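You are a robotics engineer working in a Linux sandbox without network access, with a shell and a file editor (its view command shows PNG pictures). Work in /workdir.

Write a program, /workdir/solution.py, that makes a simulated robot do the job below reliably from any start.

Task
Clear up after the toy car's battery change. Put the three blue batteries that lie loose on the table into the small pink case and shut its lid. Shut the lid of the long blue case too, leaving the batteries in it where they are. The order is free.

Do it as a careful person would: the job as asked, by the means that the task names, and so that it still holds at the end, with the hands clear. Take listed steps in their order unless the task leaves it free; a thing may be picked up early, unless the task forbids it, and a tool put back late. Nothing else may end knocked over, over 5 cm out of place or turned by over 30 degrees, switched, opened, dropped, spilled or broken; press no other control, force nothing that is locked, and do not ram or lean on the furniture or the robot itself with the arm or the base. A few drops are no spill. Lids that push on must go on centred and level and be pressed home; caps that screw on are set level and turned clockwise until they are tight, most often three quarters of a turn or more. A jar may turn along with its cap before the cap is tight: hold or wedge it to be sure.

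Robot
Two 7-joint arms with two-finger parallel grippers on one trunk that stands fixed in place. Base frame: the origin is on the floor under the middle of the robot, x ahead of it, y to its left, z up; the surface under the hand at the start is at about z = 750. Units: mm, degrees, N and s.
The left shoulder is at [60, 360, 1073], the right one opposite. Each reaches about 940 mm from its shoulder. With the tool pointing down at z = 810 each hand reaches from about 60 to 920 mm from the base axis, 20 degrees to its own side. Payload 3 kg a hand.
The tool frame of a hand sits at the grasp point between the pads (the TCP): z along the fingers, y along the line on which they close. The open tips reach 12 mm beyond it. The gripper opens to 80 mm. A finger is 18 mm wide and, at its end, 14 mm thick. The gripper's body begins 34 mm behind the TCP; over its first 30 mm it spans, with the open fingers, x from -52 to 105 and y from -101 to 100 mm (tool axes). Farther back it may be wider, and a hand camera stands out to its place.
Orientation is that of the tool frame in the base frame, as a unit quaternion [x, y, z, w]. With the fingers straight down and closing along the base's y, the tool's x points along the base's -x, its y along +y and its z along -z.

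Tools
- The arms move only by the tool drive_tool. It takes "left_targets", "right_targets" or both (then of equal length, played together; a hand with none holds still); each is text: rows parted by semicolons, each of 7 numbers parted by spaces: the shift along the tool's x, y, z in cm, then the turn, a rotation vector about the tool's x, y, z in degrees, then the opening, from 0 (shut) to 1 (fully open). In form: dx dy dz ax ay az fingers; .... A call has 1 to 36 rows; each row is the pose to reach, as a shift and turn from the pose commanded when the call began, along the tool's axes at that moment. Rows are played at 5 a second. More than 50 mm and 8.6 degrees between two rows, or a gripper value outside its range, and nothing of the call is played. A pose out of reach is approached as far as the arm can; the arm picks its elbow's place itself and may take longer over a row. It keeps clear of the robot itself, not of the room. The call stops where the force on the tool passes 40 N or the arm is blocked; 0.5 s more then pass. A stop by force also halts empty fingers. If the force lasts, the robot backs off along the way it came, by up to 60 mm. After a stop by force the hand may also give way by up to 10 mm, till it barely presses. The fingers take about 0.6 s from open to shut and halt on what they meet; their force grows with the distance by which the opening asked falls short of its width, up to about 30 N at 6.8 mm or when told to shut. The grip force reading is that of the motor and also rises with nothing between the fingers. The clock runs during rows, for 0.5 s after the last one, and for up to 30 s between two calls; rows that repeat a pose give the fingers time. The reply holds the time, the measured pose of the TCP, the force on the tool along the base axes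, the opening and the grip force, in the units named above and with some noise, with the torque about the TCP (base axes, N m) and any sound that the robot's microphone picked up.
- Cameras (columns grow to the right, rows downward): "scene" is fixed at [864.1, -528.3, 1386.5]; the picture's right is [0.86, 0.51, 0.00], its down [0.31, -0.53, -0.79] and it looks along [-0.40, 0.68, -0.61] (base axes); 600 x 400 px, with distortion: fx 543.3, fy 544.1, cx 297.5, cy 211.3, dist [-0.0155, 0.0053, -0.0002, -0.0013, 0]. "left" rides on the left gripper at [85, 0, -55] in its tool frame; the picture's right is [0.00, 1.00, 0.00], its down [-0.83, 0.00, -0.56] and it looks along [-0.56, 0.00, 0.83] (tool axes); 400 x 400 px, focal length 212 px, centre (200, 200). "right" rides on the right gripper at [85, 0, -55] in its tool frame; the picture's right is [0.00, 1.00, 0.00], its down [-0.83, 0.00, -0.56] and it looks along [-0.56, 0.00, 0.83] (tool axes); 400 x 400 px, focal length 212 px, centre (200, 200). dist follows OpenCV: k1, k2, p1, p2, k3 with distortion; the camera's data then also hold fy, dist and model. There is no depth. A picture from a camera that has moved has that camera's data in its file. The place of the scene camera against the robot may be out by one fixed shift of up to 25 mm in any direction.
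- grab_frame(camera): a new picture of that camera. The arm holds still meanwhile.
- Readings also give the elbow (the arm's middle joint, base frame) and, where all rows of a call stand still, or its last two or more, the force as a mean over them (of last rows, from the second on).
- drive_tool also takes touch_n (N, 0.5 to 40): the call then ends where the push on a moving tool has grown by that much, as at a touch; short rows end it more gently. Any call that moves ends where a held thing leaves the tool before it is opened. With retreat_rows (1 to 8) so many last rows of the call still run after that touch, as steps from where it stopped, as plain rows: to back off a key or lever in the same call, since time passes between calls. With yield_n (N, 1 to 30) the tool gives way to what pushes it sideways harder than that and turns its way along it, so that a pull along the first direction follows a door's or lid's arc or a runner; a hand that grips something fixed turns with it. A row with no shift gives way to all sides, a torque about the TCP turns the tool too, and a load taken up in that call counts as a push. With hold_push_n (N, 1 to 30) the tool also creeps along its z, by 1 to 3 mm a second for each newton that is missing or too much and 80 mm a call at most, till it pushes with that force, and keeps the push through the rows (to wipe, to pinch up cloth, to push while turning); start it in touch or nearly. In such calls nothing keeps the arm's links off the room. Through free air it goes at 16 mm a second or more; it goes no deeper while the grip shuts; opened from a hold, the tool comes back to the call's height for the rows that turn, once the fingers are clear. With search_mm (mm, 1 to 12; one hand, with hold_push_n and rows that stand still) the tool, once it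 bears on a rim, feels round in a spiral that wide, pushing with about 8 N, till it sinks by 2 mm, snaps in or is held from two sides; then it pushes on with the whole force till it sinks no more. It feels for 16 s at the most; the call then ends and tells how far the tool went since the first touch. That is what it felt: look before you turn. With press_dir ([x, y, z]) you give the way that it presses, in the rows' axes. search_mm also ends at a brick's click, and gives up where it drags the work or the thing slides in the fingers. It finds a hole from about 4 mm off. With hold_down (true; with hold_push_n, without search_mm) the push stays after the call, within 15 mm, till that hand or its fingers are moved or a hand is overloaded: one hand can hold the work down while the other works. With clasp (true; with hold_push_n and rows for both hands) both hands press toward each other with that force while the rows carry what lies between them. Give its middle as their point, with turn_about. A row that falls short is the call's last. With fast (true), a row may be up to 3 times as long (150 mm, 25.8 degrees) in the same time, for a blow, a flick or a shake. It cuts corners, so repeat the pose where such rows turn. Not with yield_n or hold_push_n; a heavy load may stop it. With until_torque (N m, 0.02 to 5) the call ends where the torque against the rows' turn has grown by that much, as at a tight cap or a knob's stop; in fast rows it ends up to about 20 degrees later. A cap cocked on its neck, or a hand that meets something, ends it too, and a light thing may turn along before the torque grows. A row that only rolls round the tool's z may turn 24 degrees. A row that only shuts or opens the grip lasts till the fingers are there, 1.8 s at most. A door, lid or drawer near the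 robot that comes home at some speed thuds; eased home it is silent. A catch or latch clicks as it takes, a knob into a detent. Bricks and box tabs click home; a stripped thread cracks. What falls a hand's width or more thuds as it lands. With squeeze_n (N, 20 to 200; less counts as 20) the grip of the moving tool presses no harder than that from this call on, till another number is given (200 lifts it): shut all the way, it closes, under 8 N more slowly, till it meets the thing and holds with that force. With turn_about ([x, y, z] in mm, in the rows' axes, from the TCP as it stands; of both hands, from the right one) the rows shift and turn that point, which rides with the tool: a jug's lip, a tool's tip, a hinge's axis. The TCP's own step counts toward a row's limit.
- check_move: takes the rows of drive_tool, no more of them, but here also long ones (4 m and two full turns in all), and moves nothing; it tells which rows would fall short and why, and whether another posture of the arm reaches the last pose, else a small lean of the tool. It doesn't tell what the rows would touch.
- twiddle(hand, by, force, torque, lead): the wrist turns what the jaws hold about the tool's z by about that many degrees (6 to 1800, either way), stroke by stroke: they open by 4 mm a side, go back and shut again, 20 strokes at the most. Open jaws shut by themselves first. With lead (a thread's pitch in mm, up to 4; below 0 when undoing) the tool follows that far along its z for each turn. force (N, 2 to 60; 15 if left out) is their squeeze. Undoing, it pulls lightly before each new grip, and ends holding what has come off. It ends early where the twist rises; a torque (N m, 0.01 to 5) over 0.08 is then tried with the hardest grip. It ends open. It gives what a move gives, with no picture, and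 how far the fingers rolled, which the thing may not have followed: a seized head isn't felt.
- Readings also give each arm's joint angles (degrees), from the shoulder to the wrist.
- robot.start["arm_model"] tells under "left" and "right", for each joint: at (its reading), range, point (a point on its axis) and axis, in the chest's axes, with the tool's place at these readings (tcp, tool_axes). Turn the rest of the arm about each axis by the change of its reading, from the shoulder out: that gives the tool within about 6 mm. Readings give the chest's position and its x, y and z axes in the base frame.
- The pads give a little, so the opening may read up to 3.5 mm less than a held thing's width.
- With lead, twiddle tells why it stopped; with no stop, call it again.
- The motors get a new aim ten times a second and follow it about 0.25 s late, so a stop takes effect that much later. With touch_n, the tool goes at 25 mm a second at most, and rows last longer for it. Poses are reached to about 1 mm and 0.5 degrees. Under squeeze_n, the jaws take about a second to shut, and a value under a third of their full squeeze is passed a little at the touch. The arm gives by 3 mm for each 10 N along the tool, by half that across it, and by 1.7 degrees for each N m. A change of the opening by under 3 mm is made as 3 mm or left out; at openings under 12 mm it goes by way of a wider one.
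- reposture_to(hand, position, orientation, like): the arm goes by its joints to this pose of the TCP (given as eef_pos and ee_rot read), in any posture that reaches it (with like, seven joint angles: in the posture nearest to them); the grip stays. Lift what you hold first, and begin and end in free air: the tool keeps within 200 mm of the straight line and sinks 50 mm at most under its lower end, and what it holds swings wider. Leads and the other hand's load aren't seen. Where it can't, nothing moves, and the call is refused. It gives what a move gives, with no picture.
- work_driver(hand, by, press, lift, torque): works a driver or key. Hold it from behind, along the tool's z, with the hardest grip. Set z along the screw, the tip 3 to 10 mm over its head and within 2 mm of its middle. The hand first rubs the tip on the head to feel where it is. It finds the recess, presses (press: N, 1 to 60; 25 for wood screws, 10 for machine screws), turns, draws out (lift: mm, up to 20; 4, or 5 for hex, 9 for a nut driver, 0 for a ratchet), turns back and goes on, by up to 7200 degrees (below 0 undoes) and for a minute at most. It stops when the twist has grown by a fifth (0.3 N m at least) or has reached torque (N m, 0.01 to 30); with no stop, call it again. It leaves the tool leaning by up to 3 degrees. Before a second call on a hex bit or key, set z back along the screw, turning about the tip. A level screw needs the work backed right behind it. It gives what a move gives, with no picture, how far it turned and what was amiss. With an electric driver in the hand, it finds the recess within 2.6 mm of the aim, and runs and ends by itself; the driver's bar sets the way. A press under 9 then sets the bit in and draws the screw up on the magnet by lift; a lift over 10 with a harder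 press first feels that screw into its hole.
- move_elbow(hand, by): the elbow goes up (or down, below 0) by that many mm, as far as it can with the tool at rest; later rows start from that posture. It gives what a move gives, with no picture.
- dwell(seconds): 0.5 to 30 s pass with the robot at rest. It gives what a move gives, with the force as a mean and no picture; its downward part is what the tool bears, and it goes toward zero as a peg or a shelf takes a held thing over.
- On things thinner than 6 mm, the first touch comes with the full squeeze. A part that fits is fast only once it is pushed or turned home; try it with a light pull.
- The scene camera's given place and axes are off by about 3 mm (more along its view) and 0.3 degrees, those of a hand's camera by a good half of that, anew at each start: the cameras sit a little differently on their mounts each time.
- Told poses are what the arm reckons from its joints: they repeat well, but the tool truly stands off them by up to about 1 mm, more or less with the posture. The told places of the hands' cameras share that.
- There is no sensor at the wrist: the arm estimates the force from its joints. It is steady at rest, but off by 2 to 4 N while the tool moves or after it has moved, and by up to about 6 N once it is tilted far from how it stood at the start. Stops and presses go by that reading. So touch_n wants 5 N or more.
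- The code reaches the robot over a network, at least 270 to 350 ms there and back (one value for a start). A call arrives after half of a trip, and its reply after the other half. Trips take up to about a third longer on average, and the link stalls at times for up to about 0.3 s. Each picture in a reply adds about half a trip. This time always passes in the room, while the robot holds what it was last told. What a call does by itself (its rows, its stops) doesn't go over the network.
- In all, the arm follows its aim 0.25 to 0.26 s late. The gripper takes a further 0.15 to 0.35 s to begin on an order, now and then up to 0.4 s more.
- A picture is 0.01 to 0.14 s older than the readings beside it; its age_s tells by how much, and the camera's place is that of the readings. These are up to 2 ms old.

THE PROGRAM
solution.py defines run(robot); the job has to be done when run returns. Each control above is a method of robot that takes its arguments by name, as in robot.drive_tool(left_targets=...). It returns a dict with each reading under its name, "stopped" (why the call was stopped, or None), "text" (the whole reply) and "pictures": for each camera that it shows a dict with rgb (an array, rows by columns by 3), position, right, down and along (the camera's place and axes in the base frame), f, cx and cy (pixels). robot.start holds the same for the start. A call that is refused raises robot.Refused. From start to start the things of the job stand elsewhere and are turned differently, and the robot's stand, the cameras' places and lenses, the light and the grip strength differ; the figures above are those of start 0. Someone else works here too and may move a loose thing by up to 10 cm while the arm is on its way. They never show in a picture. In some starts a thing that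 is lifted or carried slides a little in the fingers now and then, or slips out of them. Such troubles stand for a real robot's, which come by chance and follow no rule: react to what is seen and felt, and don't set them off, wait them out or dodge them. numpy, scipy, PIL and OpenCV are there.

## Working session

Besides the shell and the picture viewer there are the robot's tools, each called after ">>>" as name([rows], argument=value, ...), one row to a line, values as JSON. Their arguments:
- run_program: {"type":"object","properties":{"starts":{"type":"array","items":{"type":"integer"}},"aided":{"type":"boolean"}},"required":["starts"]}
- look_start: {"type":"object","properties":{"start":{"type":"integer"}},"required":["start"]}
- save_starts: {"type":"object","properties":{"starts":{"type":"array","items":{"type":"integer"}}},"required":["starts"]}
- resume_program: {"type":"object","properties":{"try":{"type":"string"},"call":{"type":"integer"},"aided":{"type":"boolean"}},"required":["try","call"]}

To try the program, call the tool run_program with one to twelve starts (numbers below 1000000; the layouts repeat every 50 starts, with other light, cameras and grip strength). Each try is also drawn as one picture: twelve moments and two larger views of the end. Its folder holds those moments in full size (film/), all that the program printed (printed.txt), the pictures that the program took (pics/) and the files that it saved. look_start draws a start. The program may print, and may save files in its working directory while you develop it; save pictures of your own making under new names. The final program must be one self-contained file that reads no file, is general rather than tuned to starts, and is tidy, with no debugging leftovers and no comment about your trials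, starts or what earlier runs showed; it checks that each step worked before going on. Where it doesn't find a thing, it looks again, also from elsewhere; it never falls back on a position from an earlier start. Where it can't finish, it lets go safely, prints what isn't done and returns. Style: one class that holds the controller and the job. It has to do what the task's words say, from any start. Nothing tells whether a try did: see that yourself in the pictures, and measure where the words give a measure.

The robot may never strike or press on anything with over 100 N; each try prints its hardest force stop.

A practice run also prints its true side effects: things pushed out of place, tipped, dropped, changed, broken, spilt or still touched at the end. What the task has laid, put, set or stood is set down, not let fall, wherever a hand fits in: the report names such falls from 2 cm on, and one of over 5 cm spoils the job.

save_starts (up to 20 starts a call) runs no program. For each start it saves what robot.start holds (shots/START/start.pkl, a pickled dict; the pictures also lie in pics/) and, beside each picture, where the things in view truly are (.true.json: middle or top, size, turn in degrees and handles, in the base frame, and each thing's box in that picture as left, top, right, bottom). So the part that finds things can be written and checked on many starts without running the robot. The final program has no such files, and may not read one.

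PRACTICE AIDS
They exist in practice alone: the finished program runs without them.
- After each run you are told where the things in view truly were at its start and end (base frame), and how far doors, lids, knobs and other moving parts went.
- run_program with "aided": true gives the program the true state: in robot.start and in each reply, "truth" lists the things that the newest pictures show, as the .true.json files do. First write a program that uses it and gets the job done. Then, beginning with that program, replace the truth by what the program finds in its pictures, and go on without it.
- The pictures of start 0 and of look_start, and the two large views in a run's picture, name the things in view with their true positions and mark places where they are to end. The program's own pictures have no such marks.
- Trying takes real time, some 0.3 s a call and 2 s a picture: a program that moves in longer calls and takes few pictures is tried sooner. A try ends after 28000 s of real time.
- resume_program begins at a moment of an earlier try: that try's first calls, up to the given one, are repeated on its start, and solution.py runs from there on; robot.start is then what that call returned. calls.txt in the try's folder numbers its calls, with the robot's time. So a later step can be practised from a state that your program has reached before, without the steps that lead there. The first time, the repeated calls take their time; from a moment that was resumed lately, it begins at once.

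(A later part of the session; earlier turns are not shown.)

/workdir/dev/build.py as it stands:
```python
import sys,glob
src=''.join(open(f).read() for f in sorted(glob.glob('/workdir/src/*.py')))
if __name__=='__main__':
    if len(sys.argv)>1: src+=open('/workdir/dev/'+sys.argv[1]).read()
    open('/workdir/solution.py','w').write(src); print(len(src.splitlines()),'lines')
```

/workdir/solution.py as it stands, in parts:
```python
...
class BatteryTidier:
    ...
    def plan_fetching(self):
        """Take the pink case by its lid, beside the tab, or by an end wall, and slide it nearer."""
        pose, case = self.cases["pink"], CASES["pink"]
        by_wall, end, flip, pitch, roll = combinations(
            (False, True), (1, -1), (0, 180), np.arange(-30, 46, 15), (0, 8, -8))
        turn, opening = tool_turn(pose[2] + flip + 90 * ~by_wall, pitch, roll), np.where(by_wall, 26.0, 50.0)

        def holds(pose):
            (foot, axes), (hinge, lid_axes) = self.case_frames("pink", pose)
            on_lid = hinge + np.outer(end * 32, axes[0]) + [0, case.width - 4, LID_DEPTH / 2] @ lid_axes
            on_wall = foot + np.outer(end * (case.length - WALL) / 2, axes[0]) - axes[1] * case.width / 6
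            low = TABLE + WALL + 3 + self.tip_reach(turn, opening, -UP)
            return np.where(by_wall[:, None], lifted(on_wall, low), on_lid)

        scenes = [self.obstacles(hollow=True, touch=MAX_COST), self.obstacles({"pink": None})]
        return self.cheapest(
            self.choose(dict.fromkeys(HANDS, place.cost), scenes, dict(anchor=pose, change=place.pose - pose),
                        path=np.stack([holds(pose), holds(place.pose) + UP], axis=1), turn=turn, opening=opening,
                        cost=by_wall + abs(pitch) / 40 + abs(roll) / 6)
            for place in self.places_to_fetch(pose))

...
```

```bash
cd /workdir; cat src/20_see.py
```

```text
    # ------------------------------------------------------------------ pictures

    def look_at(self, target, height, facing=None):
        """A view of a place from that height, if possible from in front of a lid with that heading."""
        plan = self.plan_look(target, height, facing)
        if plan is None:
            raise RuntimeError("the place is too far to look at")
        self.travel(plan.hand, plan.hover, plan.turn, plan.joints)
        return self.look(plan.hand)

    def look(self, hand):
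        """A view from a hand's camera, with the hand and what it holds blanked out."""
        view = self.make_view(hand, self.robot.grab_frame(camera=hand)["pictures"][hand])
        point, turn = self.pose(hand)
        view.turn, view.origin = turn, view.origin + turn @ self.mounts.get(hand, np.zeros(3))
        fingers = [(box_points(box) + [0, self.width(hand) / 2, 0]) * [1, side, 1]
                   for box in FINGER_BOXES for side in (1, -1)]
        self.blank(view, [point + solid @ turn.T for solid in (*fingers, box_points(BODY_BOXES[0]))], 3)
        if self.grip and self.grip.hand == hand:
            self.track_grip(view, point, turn)
            held = self.battery_rings(point + turn @ self.grip.middle, turn @ self.grip.axis)
            self.blank(view, [held.reshape(-1, 3)], 20)
        return view

    def calibrate(self, hand, views):
        """Find how the camera sits on its mount from the outline of the fingers, and mend the views."""
        point, turn = self.pose(hand)
        outline = 1 - 2 * np.max([view.backdrop for view in views], axis=0)
        outline[int(self.project(views[-1], point + turn @ [TIP[0], 0, -14])[1]):] = 0.0
        view = self.with_evidence(views[-1], outline)
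        fingers = [np.array([(x, side * (y + self.width(hand) / 2), z) for x in (-8, 8) for y, z in shape])
                   for shape in FINGER_SHAPE for side in (1, -1)]
        shift = self.fit([view], lambda shift: dict(seen=[point + (part - shift) @ turn.T for part in fingers]),
                         np.zeros(3), (2, 0.7))[0]
        self.mounts[hand] = shift * (norm(shift) < 9.0)
        for view in views:
            view.origin = view.origin + view.turn @ self.mounts[hand]

    def make_view(self, hand, picture):
        """Turn a picture into maps of evidence: +1 for a thing, -1 against, 0 where hidden.

        Colours are taken as log ratios against the wood, which cancels shadows and cast.
        """
        light = np.log(cv2.GaussianBlur(picture["rgb"].astype(np.float32), (0, 0), 0.8) + 2)
        chroma = light[..., [0, 2]] - light[..., [1]]
        sample = chroma[:len(chroma) * 3 // 5:3, ::3].reshape(-1, 2)
        usual = self.wood.setdefault(hand, np.median(sample, axis=0))
        red, blue = (sample - usual).T
        alike = (abs(red + blue / 3) < 0.04) & (abs(blue) < 0.15)
        wood = np.median(sample[alike], axis=0) if alike.mean() > 0.1 else usual
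        red, blue = cv2.split(cv2.resize(chroma - wood, None, fx=FINE, fy=FINE))
        rosy, grey = red + blue / 3, blue - 2 * red
        covered = ramp(grey, 0.17, 0.33)
        teal = ramp(-rosy, 0.05, 0.13) * ramp(-red - 0.55 * blue, -0.05, 0.03) * ramp(blue, 0.08, 0.22)
        label = ramp(blue, 0.42, 0.58) * ramp(rosy, -0.14, -0.08)
        pink = ramp(rosy, 0.025, 0.065) * ramp(blue, -0.12, -0.02) * (1 - ramp(rosy, 0.22, 0.3))
        bare = 1 - covered
        clear = bare * np.maximum(pink, (1 - ramp(abs(rosy), 0.06, 0.1)) * ramp(blue, -0.4, -0.25))
        return SimpleNamespace(
            origin=picture["position"], f=picture["f"] * FINE,
            axes=np.array([picture["right"], picture["down"], picture["along"]]),
            centre=np.array([picture["cx"], picture["cy"]]) * FINE - 0.5,
            backdrop=np.maximum(2 * clear - 1, teal),
            maps=dict(pink=(2 * pink - 1) * bare, blue=teal - bare * (1 - teal),
                      label=label - bare - teal, white=covered - 1.5 * label - bare - teal,
                      clear=2 * clear - 1, seen=np.ones_like(bare)))

    @staticmethod
    def with_evidence(view, evidence):
        """A copy of a view that has this as its only map."""
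        return SimpleNamespace(**{**vars(view), "maps": dict(seen=evidence)})

    def blank(self, view, solids, margin):
        """Mark what some solids cover as hidden."""
        window, mask = self.outline(view, solids, margin)
        hidden = cv2.dilate(mask, np.ones((2 * margin + 1,) * 2, np.uint8)) > 0
        for evidence in view.maps.values():
            evidence[window][hidden] = 0.0

    @staticmethod
    def project(view, points):
        """Pixels of base-frame points; those behind the camera land far outside."""
        local = (points - view.origin) @ view.axes.T
        return view.centre + view.f * local[..., :2] / np.maximum(local[..., 2:], 5.0)

    def sample(self, view, name, points):
        """One kind of evidence at a grid of points; 0 outside the picture."""
        return cv2.remap(view.maps[name], self.project(view, points).astype(np.float32), None, cv2.INTER_LINEAR)

    def table_map(self, views, name, height):
        """One kind of evidence on a level plane, averaged over the views; 0 where unseen."""
        points = lifted(MAP, height)
        total, weights = 0.0, 1e-12
        for view in views:
            weight = 1 / ((points - view.origin) ** 2).sum(axis=-1)
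            total += weight * self.sample(view, name, points)
            weights += weight * self.sample(view, "seen", points)
        return (total / weights).astype(np.float32)

    def outline(self, view, solids, pad=0):
        """The pixels covered by convex solids: a window of the picture and a mask in it.

        A solid given as two rings is a tube, of which only the outer side counts.
        """
        size = np.array(view.maps["seen"].shape[::-1])
        corners = [np.clip(self.project(view, solid.reshape(-1, 3)), -2000, 3000) for solid in solids]
        every = np.concatenate(corners)
        low = np.clip(every.min(axis=0) - pad - 1, 0, size - 1).astype(int)
        high = np.clip(every.max(axis=0) + pad + 2, low + 1, size).astype(int)
        mask = np.zeros((high - low)[::-1], np.uint8)
        for solid, points in zip(solids, corners):
            points = ((points - low) * 16).astype(np.int32)
            cv2.fillConvexPoly(mask, cv2.convexHull(points), 1, shift=4)
            for end in (0, 1) if solid.ndim == 3 else ():
                if (view.origin - solid[end, 0]) @ (solid[end, 0] - solid[1 - end, 0]) > 0:
                    cv2.fillConvexPoly(mask, points.reshape(2, -1, 2)[end], 0, shift=4)
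        return np.s_[low[1]:high[1], low[0]:high[0]], mask

    def support(self, views, parts):
        """Evidence summed over the outlines of parts, which maps a map's name to solids."""
        total = 0.0
        for view, (name, solids) in itertools.product(views, parts.items()):
            window, mask = self.outline(view, solids)
            total += cv2.mean(view.maps[name][window], mask)[0] * cv2.countNonZero(mask)
        return total

    def fit(self, views, model, pose, steps, rounds=150):
        """The pose near the given one whose outline has most support, and that support."""
        pose = np.array(pose, float)
        for step in steps:
            simplex = pose + np.vstack([np.zeros(len(pose)), step * np.eye(len(pose))])
            best = optimize.minimize(
                lambda p: -self.support(views, model(p)), pose, method="Nelder-Mead",
                options=dict(initial_simplex=simplex, maxfev=rounds, xatol=step / 20, fatol=np.inf))
            pose = best.x
        return pose, -best.fun

    def outline_evidence(self, views, name, solids):
        """Evidence within an outline and in a band round it, for all pixels that are seen."""
        within, around = [], []
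        for view in views:
            window, mask = self.outline(view, solids, pad=12)
            evidence, seen = view.maps[name][window], view.maps["seen"][window] > 0
            inner, outer = (cv2.dilate(mask, np.ones((n, n), np.uint8)) for n in (9, 25))
            within.append(evidence[seen & (mask > 0)])
            around.append(evidence[seen & (outer > inner)])
        return np.concatenate(within), np.concatenate(around)

    def agreement(self, views, name, solids):
        """Mean evidence within an outline less what spills round it: 1 for a perfect match."""
        within, around = self.outline_evidence(views, name, solids)
        if min(len(within), len(around)) < 100:
            return 0.0
        return within.mean() - 2 * np.maximum(around, 0).mean()

    # ------------------------------------------------------------------ shapes

    @staticmethod
    def case_frames(name, pose):
        """Origin and axes (as rows) of a case's base and of its lid, whose origin is the hinge."""
        back, along = heading(pose[2]), heading(pose[2] - 90)
        foot = np.array([pose[0], pose[1], TABLE])
        hinge = foot + back * CASES[name].width / 2 + UP * CASES[name].height
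        cos, sin, _ = heading(np.clip(pose[3], 0.0, LID_STOP))
        return ((foot, np.array([along, back, UP])),
                (hinge, np.array([along, UP * sin - back * cos, UP * cos + back * sin])))

    def case_model(self, name, pose):
        """Base and lid as two convex solids with rounded corners."""
        case = CASES[name]
        (foot, base_axes), (hinge, lid_axes) = self.case_frames(name, pose)
        round_off = heading(np.repeat([0, 90, 180, 270], 4) + np.tile([0.01, 30, 60, 89.99], 4))
        rim = np.sign(round_off) * (np.array([case.length, case.width, 0]) / 2 - CORNER) + CORNER * round_off
        face = rim - BEVEL * round_off
        base = np.vstack([face, rim + UP * BEVEL, rim + UP * case.height])
        lid = np.vstack([rim, face + UP * (LID_DEPTH - BEVEL)]) + [0, case.width / 2, 0]
        return {name: [foot + base @ base_axes, hinge + lid @ lid_axes]}

    @staticmethod
    def battery_rings(middle, axis, stations=(-BATTERY_HALF, WHITE_FROM, BATTERY_HALF)):
        """Rings of points round a battery: at its foot, where blue meets white, and at its top."""
        side = np.cross(axis, UP)
        side /= norm(side)
        ring = middle + BATTERY_RADIUS * heading(np.arange(0, 360, 30))[:, :2] @ [side, np.cross(axis, side)]
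        return np.array([ring + axis * at for at in stations])

    def battery_model(self, middle, axis):
        """The blue and the white part of a battery as tubes; its bright ends mirror the room."""
        rings = self.battery_rings(middle, axis, (1 - BATTERY_HALF, WHITE_FROM, BATTERY_HALF - 2))
        return {"label": [rings[:2]], "white": [rings[1:]]}

    def lying_model(self, floor, pose, beside=None):
        """The parts of a battery that lies on a floor, joined to those of others beside it."""
        parts = self.battery_model(lifted(pose, floor + BATTERY_RADIUS), heading(pose[2]))
        return {name: solids + (beside[name] if beside else []) for name, solids in parts.items()}

    @staticmethod
    def battery_gap(pose, others):
        """Free distance between a lying battery and each of some others."""
        reach, axis = BATTERY_HALF - BATTERY_RADIUS, heading(pose[2])[:2]
        stations = np.linspace(-reach, reach, 9)[:, None]
        theirs = others[:, None, :2] + stations * heading(others[:, 2])[:, None, :2] - pose[:2]
        nearest = np.clip(theirs @ axis, -reach, reach)[..., None] * axis
        return norm(theirs - nearest).min(axis=1) - 2 * BATTERY_RADIUS

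    # ------------------------------------------------------------------ finding things

    def case_match(self, name, views, pose):
        return self.agreement(views, name, self.case_model(name, pose)[name])

    def fit_case(self, name, views, pose):
        """The best-fitting pose near the given one; a lid that may well be upright is taken to be so."""
        pose, support = self.fit(views, partial(self.case_model, name), pose, (6, 2))
        if pose[3] > 80:
            place, upright = self.fit(views, lambda p: self.case_model(name, [*p, 90.0]), pose[:3], (2,))
            if upright > 0.985 * support:
                pose = [*place, 90.0]
        return np.array([pose[0], pose[1], wrap(pose[2]), np.clip(pose[3], 0.0, LID_STOP)])

    def refit_case(self, name, views, last):
        """The pose of a case if the views show it about where it was last; else None."""
        pose = self.fit_case(name, views, last)
        stays = norm(pose[:2] - last[:2]) < 15 and abs(wrap(pose[2] - last[2])) < 15
        return pose if stays and self.case_match(name, views, pose) > GOOD_MATCH else None

    def case_is_gone(self, name, view):
        """Whether a view that takes in the place of a case fails to show it there."""
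        solids = self.case_model(name, self.cases[name])[name]
        in_view = self.sample(view, "seen", np.array(solids[:1])).mean() > 0.6
        return in_view and self.agreement([view], name, solids) < 0.2

    def find_case(self, name, views, lid, near=None):
        """The pose of a case whose lid is at about that angle, or None; with near, sought round there."""
        case = CASES[name]
        colour = np.maximum(self.table_map(views, name, TABLE + case.height / 2), 0)
        heat = ndimage.uniform_filter(colour, int(case.width / MAP_STEP))
        if near is not None:
            heat *= norm(MAP - near[:2]) < 200
        found = []
        for _ in range(3):
            if heat.max() < 0.2:
                break
            seed = MAP[np.unravel_index(heat.argmax(), heat.shape)]
            heat *= norm(MAP - seed) > case.length
            tries = [self.fit(views, lambda p: self.case_model(name, [*p, lid]), [*seed, turn], (20,), rounds=45)
                     for turn in range(0, 360, 30)]
            found += [self.fit_case(name, views, [*pose, lid]) for pose, _ in sorted(tries, key=lambda t: -t[1])[:2]]
        found = [pose for pose in found if self.case_match(name, views, pose) > GOOD_MATCH]
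        return max(found, key=lambda pose: self.support(views, self.case_model(name, pose)), default=None)

    def find_batteries(self, views, near, radius):
        """Poses of the batteries outside the blue case; with near, only those within radius of it."""
        label, white = (self.table_map(views, name, TABLE + WALL / 2 + BATTERY_RADIUS) for name in ("label", "white"))
        blobs, _ = ndimage.label((label > 0.2) & ~self.within("blue", MAP))
        areas = np.bincount(blobs.ravel()) * MAP_STEP ** 2
        seeds = (blobs > 0) & ((areas > 120) & (areas < 2500))[blobs]
        if near is not None:
            seeds &= norm(MAP - near[:2]) < radius + BATTERY_HALF
        spots = MAP[ndimage.binary_dilation(seeds, iterations=2)]
        spot, turn = combinations(np.arange(len(spots)), np.arange(0.0, 360.0, 10.0))
        along, across = heading(turn)[:, :2], heading(turn + 90)[:, :2]
        poses = np.column_stack([spots[spot] + along * (BATTERY_HALF - WHITE_FROM) / 2, turn])

        def score(evidence, stations):
            cells = [(poses[:, :2] + along * ahead + across * aside - MAP[0, 0]).T / MAP_STEP
                     for ahead, aside in itertools.product(stations, (-4.5, 0.0, 4.5))]
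            return np.mean([ndimage.map_coordinates(evidence, cell, order=1) for cell in cells], axis=0)

        found = []
        blue, pale = score(label, (-21, -15, -9, -3, 3)), score(white, (14, 20))
        quality = np.where((blue > 0.25) & (pale > -0.3), 0.7 * blue + 0.3 * pale, 0.0)
        while quality.max(initial=0.0) > 0.25:
            guess = poses[quality.argmax()]
            trial = self.add_battery(views, found, guess)
            for taken in (guess, trial[-1]):
                quality[self.battery_gap(taken, poses) < -4] = 0.0
            apart = all(self.battery_gap(one, other[None])[0] > -4 for one, other in itertools.combinations(trial, 2))
            if apart and self.is_battery(views, trial[-1]):
                found = trial
        return found

    def add_battery(self, views, found, guess):
        """The poses found and one more; neighbours are fitted in turn, so that they share out their blob."""
        poses = [*found, guess]
        group = np.flatnonzero(self.battery_gap(guess, np.array(poses)) < 3 * BATTERY_RADIUS)[::-1]
        for k in list(group) * min(len(group), 3):
            floor, beside = self.floor_at(poses[k]), None
            for other in group[group != k]:
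                beside = self.lying_model(floor, poses[other], beside)
            model = partial(self.lying_model, floor, beside=beside)
            poses[k] = self.fit(views, model, poses[k], (3, 1), rounds=80)[0]
        return poses

    def is_battery(self, views, pose):
        """Whether a fitted battery is wholly in view, blue enough, and packed or on clear ground."""
        parts = self.lying_model(self.floor_at(pose), pose)
        rings = np.concatenate(parts["label"] + parts["white"])
        whole = [view for view in views if self.sample(view, "seen", rings).mean() > 0.9]
        if not whole:
            return False
        blue = self.outline_evidence(whole, "label", parts["label"])[0].mean()
        ground = self.outline_evidence(whole, "clear", [rings.reshape(-1, 3)])[1].mean()
        return blue > 0.35 and (self.within("pink", pose) or blue + ground > 0.7)

    def find_clutter(self, views):
        """For each cell of the map its distance from other things on the table, negative within them."""
        clear, blue = (np.array([self.sample(view, name, lifted(MAP, TABLE + 15)) for view in views])
                       for name in ("clear", "blue"))
        taken = (clear.min(axis=0) < -0.5) & (np.maximum(clear, blue).max(axis=0) < 0.5)
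        taken &= ~self.within("pink", MAP) & ~self.within("blue", MAP)
        taken = ndimage.uniform_filter(taken.astype(np.float32), 25) > 0.45
        return (ndimage.distance_transform_edt(~taken) - ndimage.distance_transform_edt(taken)) * MAP_STEP

    def track_grip(self, view, point, turn):
        """Follow the held battery if it has slid or tilted between the pads."""
        grip = self.grip
        view = self.with_evidence(view, 2 * np.maximum(view.maps["label"], 0) - view.maps["seen"])

        def moved(change):
            return (grip.middle + [change[0], 0.0, change[1]],
                    Rotation.from_euler("y", 2.5 * change[2], degrees=True).apply(grip.axis))

        def misfit(change):
            middle, axis = moved(change)
            label = self.battery_model(point + turn @ middle, turn @ axis)["label"]
            return 12 * change @ change - self.support([view], dict(seen=label))

        simplex = np.vstack([np.zeros(3), 3 * np.eye(3)])
        change = optimize.minimize(misfit, np.zeros(3), method="Nelder-Mead", options=dict(initial_simplex=simplex)).x
        if norm(change) > 3.5:
            grip.middle, grip.axis = moved(change)


def run(robot):
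    BatteryTidier(robot).do_job()
```

>>> run_program(starts=[40,32,8,18,24], aided=true)

```text
start 40: the program ran to its end; ended at 302 s after 108 calls; force stops 0; side effects: none; picture: runs/020_start40/film.png
truly, at the start (base frame, mm): toy car battery middle [879.0, 131.0, 757.0], turned 37.0 degrees; pink case top [876.0, -87.0, 754.0], turned 85.0 degrees; toy car battery middle [734.0, 82.0, 757.0], turned 53.0 degrees; toy car battery middle [753.0, 226.0, 757.0], turned -171.0 degrees; pink case lid middle [826.0, -83.0, 818.0], turned to 90.0 degrees (shut 0.0, open 95.0); blue case lid middle [713.0, -250.0, 808.0], turned to 90.0 degrees (shut 0.0, open 95.0); blue case middle [670.0, -250.0, 760.0], turned -90.0 degrees; new battery middle [650.0, -184.0, 761.0], turned -88.0 degrees; new battery middle [666.0, -186.0, 761.0], turned -91.0 degrees; new battery middle [683.0, -192.0, 761.0], turned 94.0 degrees; plastic pot plant middle [764.0, 584.0, 823.0], turned -90.0 degrees; notebook middle [780.0, -580.0, 756.0], turned -6.0 degrees
truly, at the end (base frame, mm): toy car battery middle [861.0, -105.0, 761.0], turned 164.0 degrees; pink case top [872.0, -81.0, 754.0], turned 76.0 degrees; toy car battery middle [875.0, -36.0, 761.0], turned 167.0 degrees; toy car battery middle [875.0, -71.0, 761.0], turned 167.0 degrees; pink case lid middle [873.0, -81.0, 777.0], turned to -0.0 degrees (shut 0.0, open 95.0); blue case lid middle [670.0, -250.0, 775.0], turned to -0.0 degrees (shut 0.0, open 95.0)
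truly, parts that move: pink case lid turns from 0 (shut) to 95 (open) degrees: 90 at the start, -0 to 94 on the way, -0 at the end; blue case lid turns from 0 (shut) to 95 (open) degrees: 90 at the start, -0 to 90 on the way, -0 at the end; forward button slides from 0 (shut) to 2 (open) mm: -0 at the start, -0 to -0 on the way, -0 at the end; rear wheel pair turns from 0 (shut) to 360 (open) degrees: -0 at the start, -0 to -0 on the way, -0 at the end; front wheel pair turns from 0 (shut) to 360 (open) degrees: -0 at the start, -0 to -0 on the way, -0 at the end; test button slides from 0 (shut) to 3 (open) mm: -0 at the start, -0 to -0 on the way, -0 at the end; clear case lid turns from 0 (shut) to 95 (open) degrees: -0 at the start, -0 to -0 on the way, -0 at the end
Done: batteries packed, both lids shut.

start 32: the program ran to its end; ended at 296 s after 106 calls; force stops 0; side effects: none; picture: runs/020_start32/film.png
truly, at the start (base frame, mm): toy car battery middle [563.0, 272.0, 757.0], turned 79.0 degrees; pink case top [881.0, -93.0, 754.0], turned -4.0 degrees; toy car battery middle [525.0, 188.0, 757.0], turned -91.0 degrees; toy car battery middle [616.0, 56.0, 757.0], turned -39.0 degrees; pink case lid middle [885.0, -43.0, 818.0], turned to 90.0 degrees (shut 0.0, open 95.0); blue case lid middle [663.0, -250.0, 808.0], turned to 90.0 degrees (shut 0.0, open 95.0); blue case middle [620.0, -250.0, 760.0], turned -90.0 degrees; new battery middle [633.0, -192.0, 761.0], turned 94.0 degrees; new battery middle [616.0, -186.0, 761.0], turned -91.0 degrees; new battery middle [600.0, -184.0, 761.0], turned -88.0 degrees; plush bee middle [817.0, 367.0, 778.0]; reverse button middle [746.0, 484.0, 777.0], slid to -0.0 (shut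 0.0, open 2.0); remote control middle [712.0, 490.0, 763.0], turned -86.0 degrees; forward button middle [745.0, 501.0, 777.0], slid to -0.0 (shut 0.0, open 2.0); notebook middle [730.0, -580.0, 756.0], turned -6.0 degrees; pink case middle [881.0, -93.0, 761.0], turned -4.0 degrees
truly, at the end (base frame, mm): toy car battery middle [867.0, -96.0, 761.0], turned 87.0 degrees; pink case top [883.0, -96.0, 754.0], turned -4.0 degrees; toy car battery middle [928.0, -106.0, 761.0], turned -94.0 degrees; toy car battery middle [901.0, -105.0, 761.0], turned 86.0 degrees; pink case lid middle [883.0, -97.0, 777.0], turned to -0.0 degrees (shut 0.0, open 95.0); blue case lid middle [620.0, -250.0, 775.0], turned to -0.0 degrees (shut 0.0, open 95.0)
truly, parts that move: pink case lid turns from 0 (shut) to 95 (open) degrees: 90 at the start, -0 to 95.4 on the way, -0 at the end; blue case lid turns from 0 (shut) to 95 (open) degrees: 90 at the start, -0 to 90 on the way, -0 at the end; reverse button slides from 0 (shut) to 2 (open) mm: -0 at the start, -0 to -0 on the way, -0 at the end; forward button slides from 0 (shut) to 2 (open) mm: -0 at the start, -0 to -0 on the way, -0 at the end; rear wheel pair turns from 0 (shut) to 360 (open) degrees: -0 at the start, -0 to -0 on the way, -0 at the end; front wheel pair turns from 0 (shut) to 360 (open) degrees: -0 at the start, -0 to -0 on the way, -0 at the end
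Done: batteries packed, both lids shut.

start 8: the program ran to its end; ended at 324 s after 111 calls; force stops 0; side effects: none; picture: runs/020_start8/film.png
truly, at the start (base frame, mm): toy car battery middle [650.0, -68.0, 757.0], turned 1.0 degrees; pink case top [857.0, 67.0, 754.0], turned 12.0 degrees; toy car battery middle [868.0, 179.0, 757.0], turned 66.0 degrees; toy car battery middle [520.0, 186.0, 757.0], turned -38.0 degrees; pink case lid middle [847.0, 116.0, 818.0], turned to 90.0 degrees (shut 0.0, open 95.0); blue case lid middle [663.0, -300.0, 808.0], turned to 90.0 degrees (shut 0.0, open 95.0); new battery middle [600.0, -234.0, 761.0], turned -88.0 degrees; new battery middle [616.0, -236.0, 761.0], turned -91.0 degrees; new battery middle [633.0, -242.0, 761.0], turned 94.0 degrees; plush bee middle [817.0, 317.0, 778.0]; reverse button middle [747.0, 433.0, 777.0], slid to -0.0 (shut 0.0, open 2.0); blue case middle [620.0, -300.0, 760.0], turned -90.0 degrees; remote control middle [712.0, 440.0, 763.0], turned -86.0 degrees; forward button middle [745.0, 450.0, 777.0], slid to -0.0 (shut 0.0, open 2.0); plastic pot plant middle [714.0, 534.0, 823.0], turned -90.0 degrees; pink case middle [857.0, 67.0, 761.0], turned 12.0 degrees
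truly, at the end (base frame, mm): toy car battery middle [899.0, 55.0, 761.0], turned -84.0 degrees; pink case top [857.0, 57.0, 754.0], turned 2.0 degrees; toy car battery middle [839.0, 57.0, 761.0], turned 93.0 degrees; toy car battery middle [871.0, 56.0, 761.0], turned 94.0 degrees; pink case lid middle [857.0, 56.0, 777.0], turned to -0.0 degrees (shut 0.0, open 95.0); blue case lid middle [619.0, -300.0, 775.0], turned to -0.0 degrees (shut 0.0, open 95.0)
truly, parts that move: pink case lid turns from 0 (shut) to 95 (open) degrees: 90 at the start, -0 to 94.8 on the way, -0 at the end; blue case lid turns from 0 (shut) to 95 (open) degrees: 90 at the start, -0 to 90 on the way, -0 at the end; reverse button slides from 0 (shut) to 2 (open) mm: -0 at the start, -0 to -0 on the way, -0 at the end; forward button slides from 0 (shut) to 2 (open) mm: -0 at the start, -0 to -0 on the way, -0 at the end; rear wheel pair turns from 0 (shut) to 360 (open) degrees: -0 at the start, -0 to -0 on the way, -0 at the end; front wheel pair turns from 0 (shut) to 360 (open) degrees: -0 at the start, -0 to -0 on the way, -0 at the end; clear case lid turns from 0 (shut) to 95 (open) degrees: -0 at the start, -0 to -0 on the way, -0 at the end
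Done: batteries packed, both lids shut.

start 18: the program ran to its end; ended at 295 s after 108 calls; force stops 0; side effects: none; picture: runs/020_start18/film.png
truly, at the start (base frame, mm): toy car battery middle [721.0, 115.0, 757.0], turned -133.0 degrees; pink case top [833.0, -21.0, 754.0], turned 23.0 degrees; toy car battery middle [610.0, 186.0, 757.0], turned -25.0 degrees; toy car battery middle [691.0, 187.0, 757.0], turned -174.0 degrees; pink case lid middle [813.0, 25.0, 818.0], turned to 90.0 degrees (shut 0.0, open 95.0); blue case lid middle [663.0, -250.0, 808.0], turned to 90.0 degrees (shut 0.0, open 95.0); blue case middle [620.0, -250.0, 760.0], turned -90.0 degrees; new battery middle [600.0, -184.0, 761.0], turned -88.0 degrees; new battery middle [616.0, -186.0, 761.0], turned -91.0 degrees; new battery middle [633.0, -192.0, 761.0], turned 94.0 degrees; rear wheel pair middle [894.0, -367.0, 764.0], turned to -0.0 degrees (shut 0.0, open 360.0)
truly, at the end (base frame, mm): toy car battery middle [845.0, -29.0, 761.0], turned -75.0 degrees; pink case top [837.0, -29.0, 754.0], turned 14.0 degrees; toy car battery middle [883.0, -22.0, 761.0], turned 104.0 degrees; toy car battery middle [820.0, -41.0, 761.0], turned -76.0 degrees; pink case lid middle [838.0, -31.0, 777.0], turned to -0.0 degrees (shut 0.0, open 95.0); blue case lid middle [620.0, -250.0, 775.0], turned to -0.0 degrees (shut 0.0, open 95.0)
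truly, parts that move: pink case lid turns from 0 (shut) to 95 (open) degrees: 90 at the start, -0 to 96.2 on the way, -0 at the end; blue case lid turns from 0 (shut) to 95 (open) degrees: 90 at the start, -0 to 90 on the way, -0 at the end; rear wheel pair turns from 0 (shut) to 360 (open) degrees: -0 at the start, -0 to -0 on the way, -0 at the end; reverse button slides from 0 (shut) to 2 (open) mm: -0 at the start, -0 to -0 on the way, -0 at the end; forward button slides from 0 (shut) to 2 (open) mm: -0 at the start, -0 to -0 on the way, -0 at the end; front wheel pair turns from 0 (shut) to 360 (open) degrees: -0 at the start, -0 to -0 on the way, -0 at the end; test button slides from 0 (shut) to 3 (open) mm: -0 at the start, -0 to -0 on the way, -0 at the end; clear case lid turns from 0 (shut) to 95 (open) degrees: -0 at the start, -0 to -0 on the way, -0 at the end
Done: batteries packed, both lids shut.

start 24: the program ran to its end; ended at 356 s after 125 calls; force stops 0; side effects: none; picture: runs/020_start24/film.png
truly, at the start (base frame, mm): toy car battery middle [500.0, 143.0, 757.0], turned 73.0 degrees; pink case top [815.0, 61.0, 754.0], turned 65.0 degrees; toy car battery middle [565.0, 149.0, 757.0], turned -104.0 degrees; toy car battery middle [628.0, 340.0, 757.0], turned -1.0 degrees; pink case lid middle [770.0, 82.0, 818.0], turned to 90.0 degrees (shut 0.0, open 95.0); blue case lid middle [613.0, -200.0, 808.0], turned to 90.0 degrees (shut 0.0, open 95.0); new battery middle [583.0, -142.0, 761.0], turned 94.0 degrees; blue case middle [570.0, -200.0, 760.0], turned -90.0 degrees; new battery middle [566.0, -136.0, 761.0], turned -91.0 degrees; new battery middle [550.0, -134.0, 761.0], turned -88.0 degrees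; rear wheel pair middle [844.0, -305.0, 764.0], turned to -0.0 degrees (shut 0.0, open 360.0); radio car middle [899.0, -305.0, 778.0], turned -90.0 degrees; plush bee middle [767.0, 417.0, 778.0]; remote control middle [662.0, 540.0, 763.0], turned -86.0 degrees; reverse button middle [697.0, 533.0, 777.0], slid to -0.0 (shut 0.0, open 2.0); pink case middle [815.0, 61.0, 761.0], turned 65.0 degrees
truly, at the end (base frame, mm): toy car battery middle [828.0, 90.0, 761.0], turned -17.0 degrees; pink case top [817.0, 65.0, 754.0], turned 65.0 degrees; toy car battery middle [806.0, 44.0, 761.0], turned 153.0 degrees; toy car battery middle [833.0, 105.0, 761.0], turned -22.0 degrees; pink case lid middle [818.0, 64.0, 777.0], turned to -0.0 degrees (shut 0.0, open 95.0); blue case lid middle [569.0, -200.0, 775.0], turned to -0.0 degrees (shut 0.0, open 95.0)
truly, parts that move: pink case lid turns from 0 (shut) to 95 (open) degrees: 90 at the start, -0 to 95.7 on the way, -0 at the end; blue case lid turns from 0 (shut) to 95 (open) degrees: 90 at the start, -0 to 90 on the way, -0 at the end; rear wheel pair turns from 0 (shut) to 360 (open) degrees: -0 at the start, -0 to -0 on the way, -0 at the end; reverse button slides from 0 (shut) to 2 (open) mm: -0 at the start, -0 to -0 on the way, -0 at the end; forward button slides from 0 (shut) to 2 (open) mm: -0 at the start, -0 to -0 on the way, -0 at the end; front wheel pair turns from 0 (shut) to 360 (open) degrees: -0 at the start, -0 to -0 on the way, -0 at the end; test button slides from 0 (shut) to 3 (open) mm: -0 at the start, -0 to -0 on the way, -0 at the end
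Done: batteries packed, both lids shut.
```

```bash
cd /workdir; for s in 40 32 8 18 24; do echo "--- $s"; grep -n -E '^==|^!!' runs/020_start$s/log.txt | tr '\n' ';'; echo; done; echo; awk '/== bring the pink/{f=1} /== pick up battery 1/{f=0} f' runs/020_start40/log.txt | cut -c1-220; awk '/== put the pink/{f=1} f' runs/020_start40/log.txt | cut -c1-220
```

```text
--- 40
1:== find the things;27:== shut the blue case;45:== bring the pink case nearer;64:== pick up battery 1;76:== put down battery 1;96:== pick up battery 2;109:== put down battery 2;129:== pick up battery 3;141:== put down battery 3;161:== shut the pink case;179:== put the pink case back;197:== withdraw the right hand;
--- 32
1:== find the things;27:== shut the blue case;45:== bring the pink case nearer;64:== pick up battery 1;76:== put down battery 1;96:== pick up battery 2;108:== put down battery 2;128:== pick up battery 3;140:== put down battery 3;160:== shut the pink case;178:== put the pink case back;195:== withdraw the right hand;
--- 8
1:== find the things;27:== shut the blue case;45:== bring the pink case nearer;65:== pick up battery 1;78:== put down battery 1;98:== pick up battery 2;110:== put down battery 2;130:== pick up battery 3;143:== put down battery 3;164:== shut the pink case;183:== put the pink case back;200:== withdraw the left hand;
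--- 18
1:== find the things;27:== shut the blue case;45:== bring the pink case nearer;64:== pick up battery 1;76:== put down battery 1;96:== pick up battery 2;108:== put down battery 2;128:== pick up battery 3;140:== put down battery 3;160:== shut the pink case;183:== put the pink case back;200:== withdraw the right hand;
--- 24
1:== find the things;27:== shut the blue case;45:== bring the pink case nearer;65:== pick up battery 1;77:== put down battery 1;97:== pick up battery 2;114:== put down battery 2;134:== pick up battery 3;146:== put down battery 3;163:== pick up battery 3;175:== put down battery 3;195:== shut the pink case;213:== put the pink case back;230:== withdraw the left hand;

== bring the pink case nearer
  PLAN right [ 824.6 -114.4  856. ] [612.4 -53.7 857. ] [-95.  30.  -0.] cost 3.3 open 50 drop 0.0  cpu 1.3
  travel right [ 824.6 -114.4  936.9] [-95.  30.  -0.] [ 7.7 52.5  8.  62.9 26.4 58.3 94.4]
#26 repos r 66.3 [824.3, -114.5, 936.4] [-95.  30.   0.] F [-0.3, 1.6, -0.3] w 0.0 J [ 8 53  7 62 27 59 94]  
#27 pic9 right
    refit pink [874.4 -87.4 174.9  90. ] true [876. -87. 175.  90.] match 0.75
#28 drive r 69.4 [823.8, -114.8, 921.5] [-95.  30.  -0.] F [-0.5, 1.9, -1.2] w 50.2 J [ 8 53  7 64 28 56 93]  
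#29 pic10 right
    refit pink [874.3 -87.1 174.8  90. ] true [876. -87. 175.  90.] match 0.74
#30 drive r 74.1 [822.8, -115.2, 856.1] [-95.  30.   0.] F [0.2, 1.2, -1.4] w 50.2 J [ 8 59  8 63 28 53 91]  
#31 drive r 75.9 [822.7, -115.2, 856.1] [-95.  30.   0.] F [0.3, 1.2, -1.3] w 6.2 J [ 8 59  8 63 28 53 91]  
#32 drive r 85.5 [611.2, -53.6, 856.1] [-104.   30.   -0.] F [0.7, 0.4, 0.1] w 6.2 J [ 12  29  18 119  48  19  86]  
#33 drive r 87.6 [611.1, -53.3, 856.1] [-104.   30.   -0.] F [0.7, 0.5, 0.1] w 49.9 J [ 12  29  18 119  48  19  86]  
  travel right [674.5 -36.9 950. ] [166.  20.  -0.] [  34.6   26.8   -5.7  104.3  -19.3   36.  -121.6]
#34 drive r 89.8 [610.7, -53.3, 937.2] [-104.   30.   -0.] F [0.1, 1.6, -0.7] w 49.9 J [ 14  19  14 121  42  27  95]  
#35 repos r 95.8 [674.1, -37.0, 950.0] [166.  20.  -0.] F [-1.1, 1.0, -0.5] w 49.9 J [  32   27   -3  104  -22   36 -120]  
#36 pic11 right
    refit pink [669.7 -34.4 166.2  95. ] true [672.  -35.  166.   93.9] match 0.91
    loose [877.6 130.5  39.6] [753.  226.5 189.1] [732.1  81.3  51.9] packed true [879 131 757  37   0] [734  82 757  53   0] [ 753  226  757 -171    0]
== put the pink case back
  PLAN right [608.6 -19.8 770.9] [810.4 -71.7 770.9] [166.  30.  -0.] cost 2.2 open 44 drop 0.0  cpu 0.0
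  travel right [608.6 -19.8 936.9] [166.  30.  -0.] [ 45.4  20.7 -12.4 117.7 -41.1  27.8 -96.5]
#97 repos l 268.6 [380.2, 449.8, 1119.8] [-0.  0. -0.] F [1.6, -1.0, 0.4] w 0.0 J [-15 -41   0 149   0  72 -15]  
#98 repos r 271.7 [608.5, -19.3, 936.4] [166.  30.  -0.] F [-1.6, -0.5, 0.1] w 19.1 J [ 44  21 -11 118 -42  28 -96]  
#99 pic30 right
    refit pink [670.3 -34.9 166.1   8.4] true [673. -36. 166.  -0.] match 0.70
#100 drive r 277.7 [606.6, -19.5, 835.8] [166.  30.  -0.] F [-0.6, 0.7, 0.2] w 44.2 J [ 46  33 -14 115 -51  19 -85]  
#101 pic31 right
    refit pink [669.8 -34.5 166.1   4.8] true [673. -36. 166.  -0.] match 0.62
#102 drive r 282.5 [605.9, -17.9, 771.3] [166.  30.   0.] F [-0.4, -1.1, -1.1] w 44.2 J [ 48  42 -17 111 -54  14 -78]  
#103 drive r 292.4 [808.5, -69.4, 771.2] [166.  30.   0.] F [-0.7, 0.5, -0.7] w 44.2 J [  23   62   -1   72  -40   26 -110]  
#104 drive r 293.6 [808.4, -69.3, 770.8] [166.  30.   0.] F [-0.7, 0.5, -0.7] w 44.2 J [  23   62   -1   72  -40   26 -110]  
  travel right [833.1 -76.9 950. ] [166.  34.  -0.] [  29.3   46.7  -10.2   76.4  -24.4   32.2 -124.2]
#105 drive r 296.5 [808.3, -69.9, 936.0] [166.  30.  -0.] F [-1.7, 0.2, -0.2] w 44.2 J [  21   44    3   80  -35   36 -119]  
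#106 repos r 297.8 [833.4, -77.0, 949.6] [166.  34.  -0.] F [-1.7, -0.9, 0.6] w 44.2 J [  28   47   -9   76  -26   33 -124]  
#107 pic32 right
    refit pink [870.2 -79.8 166.1   8. ] true [872. -81. 166.  -0.] match 0.73
== withdraw the right hand
#108 repos r 302.1 [379.5, -449.9, 1119.5] [-0.  0. -0.] F [-0.8, 0.3, -0.9] w 44.2 J [-15 -41  -1 149   0  72 -16]  
```

View /workdir/runs/020_start40/film.png

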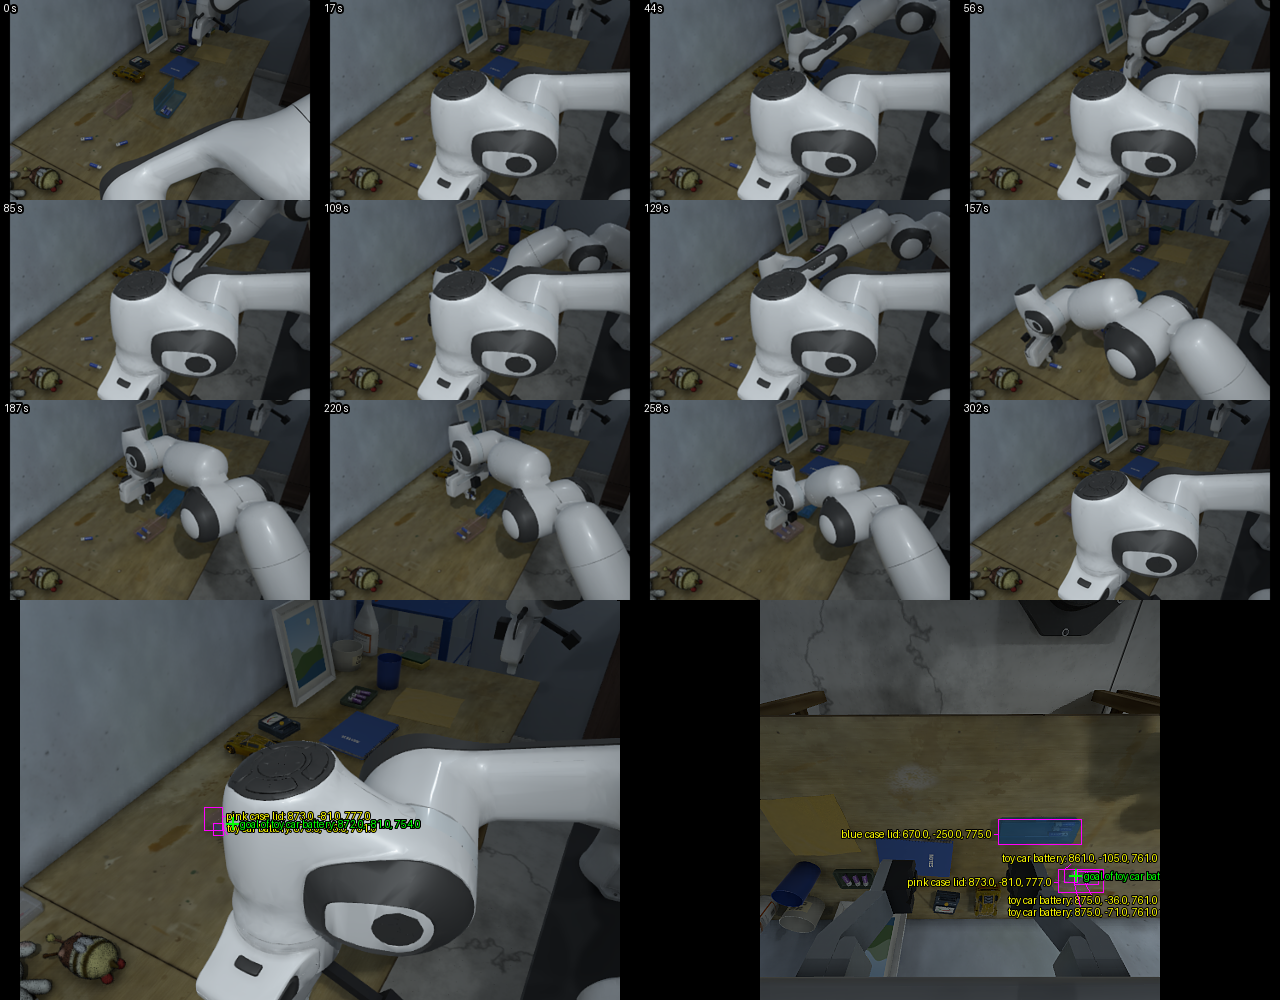

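```bash
cd /workdir/dev; python build.py tail.py; python - <<'E'
p='/workdir/solution.py'; s=open(p).read()
old='cost=by_wall + abs(pitch) / 40'
assert s.count(old)==1
s=s.replace(old,'cost=8.0 * ~by_wall + abs(pitch) / 40')
open(p,'w').write(s)
E
grep -n '8.0 \* ~by_wall' /workdir/solution.py
```

```text
1346 lines
589:                        cost=8.0 * ~by_wall + abs(pitch) / 40 + abs(roll) / 6)
```

>>> run_program(starts=[32,8,18], aided=true)

```text
start 32: the program ran to its end; ended at 305 s after 106 calls; force stops 0; side effects: none; picture: runs/021_start32/film.png
truly, at the start (base frame, mm): toy car battery middle [563.0, 272.0, 757.0], turned 79.0 degrees; pink case top [881.0, -93.0, 754.0], turned -4.0 degrees; toy car battery middle [525.0, 188.0, 757.0], turned -91.0 degrees; toy car battery middle [616.0, 56.0, 757.0], turned -39.0 degrees; pink case lid middle [885.0, -43.0, 818.0], turned to 90.0 degrees (shut 0.0, open 95.0); blue case lid middle [663.0, -250.0, 808.0], turned to 90.0 degrees (shut 0.0, open 95.0); blue case middle [620.0, -250.0, 760.0], turned -90.0 degrees; new battery middle [633.0, -192.0, 761.0], turned 94.0 degrees; new battery middle [616.0, -186.0, 761.0], turned -91.0 degrees; new battery middle [600.0, -184.0, 761.0], turned -88.0 degrees; plush bee middle [817.0, 367.0, 778.0]; reverse button middle [746.0, 484.0, 777.0], slid to -0.0 (shut 0.0, open 2.0); remote control middle [712.0, 490.0, 763.0], turned -86.0 degrees; forward button middle [745.0, 501.0, 777.0], slid to -0.0 (shut 0.0, open 2.0); notebook middle [730.0, -580.0, 756.0], turned -6.0 degrees; pink case middle [881.0, -93.0, 761.0], turned -4.0 degrees
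truly, at the end (base frame, mm): toy car battery middle [863.0, -85.0, 761.0], turned 88.0 degrees; pink case top [882.0, -86.0, 754.0], turned -2.0 degrees; toy car battery middle [926.0, -89.0, 761.0], turned -91.0 degrees; toy car battery middle [894.0, -94.0, 761.0], turned 87.0 degrees; pink case lid middle [882.0, -87.0, 777.0], turned to -0.0 degrees (shut 0.0, open 95.0); blue case lid middle [620.0, -250.0, 775.0], turned to -0.0 degrees (shut 0.0, open 95.0)
truly, parts that move: pink case lid turns from 0 (shut) to 95 (open) degrees: 90 at the start, -0 to 90.2 on the way, -0 at the end; blue case lid turns from 0 (shut) to 95 (open) degrees: 90 at the start, -0 to 90 on the way, -0 at the end; reverse button slides from 0 (shut) to 2 (open) mm: -0 at the start, -0 to -0 on the way, -0 at the end; forward button slides from 0 (shut) to 2 (open) mm: -0 at the start, -0 to -0 on the way, -0 at the end; rear wheel pair turns from 0 (shut) to 360 (open) degrees: -0 at the start, -0 to -0 on the way, -0 at the end; front wheel pair turns from 0 (shut) to 360 (open) degrees: -0 at the start, -0 to -0 on the way, -0 at the end
Done: batteries packed, both lids shut.

start 8: the program ran to its end; ended at 331 s after 112 calls; force stops 0; side effects: none; picture: runs/021_start8/film.png
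truly, at the start (base frame, mm): toy car battery middle [650.0, -68.0, 757.0], turned 1.0 degrees; pink case top [857.0, 67.0, 754.0], turned 12.0 degrees; toy car battery middle [868.0, 179.0, 757.0], turned 66.0 degrees; toy car battery middle [520.0, 186.0, 757.0], turned -38.0 degrees; pink case lid middle [847.0, 116.0, 818.0], turned to 90.0 degrees (shut 0.0, open 95.0); blue case lid middle [663.0, -300.0, 808.0], turned to 90.0 degrees (shut 0.0, open 95.0); new battery middle [600.0, -234.0, 761.0], turned -88.0 degrees; new battery middle [616.0, -236.0, 761.0], turned -91.0 degrees; new battery middle [633.0, -242.0, 761.0], turned 94.0 degrees; plush bee middle [817.0, 317.0, 778.0]; reverse button middle [747.0, 433.0, 777.0], slid to -0.0 (shut 0.0, open 2.0); blue case middle [620.0, -300.0, 760.0], turned -90.0 degrees; remote control middle [712.0, 440.0, 763.0], turned -86.0 degrees; forward button middle [745.0, 450.0, 777.0], slid to -0.0 (shut 0.0, open 2.0); plastic pot plant middle [714.0, 534.0, 823.0], turned -90.0 degrees; pink case middle [857.0, 67.0, 761.0], turned 12.0 degrees
truly, at the end (base frame, mm): toy car battery middle [898.0, 91.0, 761.0], turned -81.0 degrees; pink case top [854.0, 88.0, 754.0], turned 8.0 degrees; toy car battery middle [837.0, 86.0, 761.0], turned 99.0 degrees; toy car battery middle [870.0, 88.0, 761.0], turned 98.0 degrees; pink case lid middle [855.0, 87.0, 777.0], turned to -0.0 degrees (shut 0.0, open 95.0); blue case lid middle [619.0, -300.0, 775.0], turned to -0.0 degrees (shut 0.0, open 95.0)
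truly, parts that move: pink case lid turns from 0 (shut) to 95 (open) degrees: 90 at the start, -0 to 90.5 on the way, -0 at the end; blue case lid turns from 0 (shut) to 95 (open) degrees: 90 at the start, -0 to 90 on the way, -0 at the end; reverse button slides from 0 (shut) to 2 (open) mm: -0 at the start, -0 to -0 on the way, -0 at the end; forward button slides from 0 (shut) to 2 (open) mm: -0 at the start, -0 to -0 on the way, -0 at the end; rear wheel pair turns from 0 (shut) to 360 (open) degrees: -0 at the start, -0 to -0 on the way, -0 at the end; front wheel pair turns from 0 (shut) to 360 (open) degrees: -0 at the start, -0 to -0 on the way, -0 at the end; clear case lid turns from 0 (shut) to 95 (open) degrees: -0 at the start, -0 to -0 on the way, -0 at the end
Done: batteries packed, both lids shut.

start 18: the program ran to its end; ended at 299 s after 106 calls; force stops 0; side effects: none; picture: runs/021_start18/film.png
truly, at the start (base frame, mm): toy car battery middle [721.0, 115.0, 757.0], turned -133.0 degrees; pink case top [833.0, -21.0, 754.0], turned 23.0 degrees; toy car battery middle [610.0, 186.0, 757.0], turned -25.0 degrees; toy car battery middle [691.0, 187.0, 757.0], turned -174.0 degrees; pink case lid middle [813.0, 25.0, 818.0], turned to 90.0 degrees (shut 0.0, open 95.0); blue case lid middle [663.0, -250.0, 808.0], turned to 90.0 degrees (shut 0.0, open 95.0); blue case middle [620.0, -250.0, 760.0], turned -90.0 degrees; new battery middle [600.0, -184.0, 761.0], turned -88.0 degrees; new battery middle [616.0, -186.0, 761.0], turned -91.0 degrees; new battery middle [633.0, -192.0, 761.0], turned 94.0 degrees; rear wheel pair middle [894.0, -367.0, 764.0], turned to -0.0 degrees (shut 0.0, open 360.0)
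truly, at the end (base frame, mm): toy car battery middle [811.0, -18.0, 761.0], turned -80.0 degrees; pink case top [830.0, -6.0, 754.0], turned 11.0 degrees; toy car battery middle [873.0, 3.0, 761.0], turned 105.0 degrees; toy car battery middle [842.0, -8.0, 761.0], turned -71.0 degrees; pink case lid middle [830.0, -8.0, 777.0], turned to -0.0 degrees (shut 0.0, open 95.0); blue case lid middle [619.0, -250.0, 775.0], turned to -0.0 degrees (shut 0.0, open 95.0)
truly, parts that move: pink case lid turns from 0 (shut) to 95 (open) degrees: 90 at the start, -0 to 90.8 on the way, -0 at the end; blue case lid turns from 0 (shut) to 95 (open) degrees: 90 at the start, -0 to 90 on the way, -0 at the end; rear wheel pair turns from 0 (shut) to 360 (open) degrees: -0 at the start, -0 to -0 on the way, -0 at the end; forward button slides from 0 (shut) to 2 (open) mm: -0 at the start, -0 to -0 on the way, -0 at the end; front wheel pair turns from 0 (shut) to 360 (open) degrees: -0 at the start, -0 to -0 on the way, -0 at the end; test button slides from 0 (shut) to 3 (open) mm: -0 at the start, -0 to -0 on the way, -0 at the end; reverse button slides from 0 (shut) to 2 (open) mm: -0 at the start, -0 to -0 on the way, -0 at the end; clear case lid turns from 0 (shut) to 95 (open) degrees: -0 at the start, -0 to -0 on the way, -0 at the end
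Done: batteries packed, both lids shut.
```

```bash
cd /workdir/dev; python build.py; cd ..; awk 'length>120{print FILENAME": "FNR": "length}' solution.py; python -m pyflakes solution.py 2>&1 | head; python - <<'E'
import re,ast
s=open('/workdir/solution.py').read()
t=ast.parse(s)
names=set()
for n in t.body:
    if isinstance(n,ast.Assign):
        for x in ast.walk(n.targets[0]):
            if isinstance(x,ast.Name): names.add(x.id)
    elif isinstance(n,ast.FunctionDef): names.add(n.name)
    elif isinstance(n,ast.ClassDef):
        names|={m.name for m in n.body if isinstance(m,ast.FunctionDef)}
    elif isinstance(n,(ast.Import,ast.ImportFrom)):
        names|={a.asname or a.name for a in n.names}
print('used once:',[n for n in sorted(names) if len(re.findall(r'\b'+n+r'\b',s))<2])
print([l for l in s.splitlines() if re.search(r'truth|open\(|pickle|print\(|start \d|trial|debug',l)])
E
md5sum solution.py; cp solution.py dev/solution_v2.py
```

```text
1278 lines
python3.13: No module named pyflakes
used once: ['__init__', 'run']
['        print("Not done: " + "; ".join(undone) if undone else "Done: batteries packed, both lids shut.")', '            print(f"Could not {name}: {trouble}")', '            trial = self.add_battery(views, found, guess)', '            for taken in (guess, trial[-1]):', '            apart = all(self.battery_gap(one, other[None])[0] > -4 for one, other in itertools.combinations(trial, 2))', '            if apart and self.is_battery(views, trial[-1]):', '                found = trial']
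c0c91d4d0865cbd91c76f822e1b3ad73  solution.py
```

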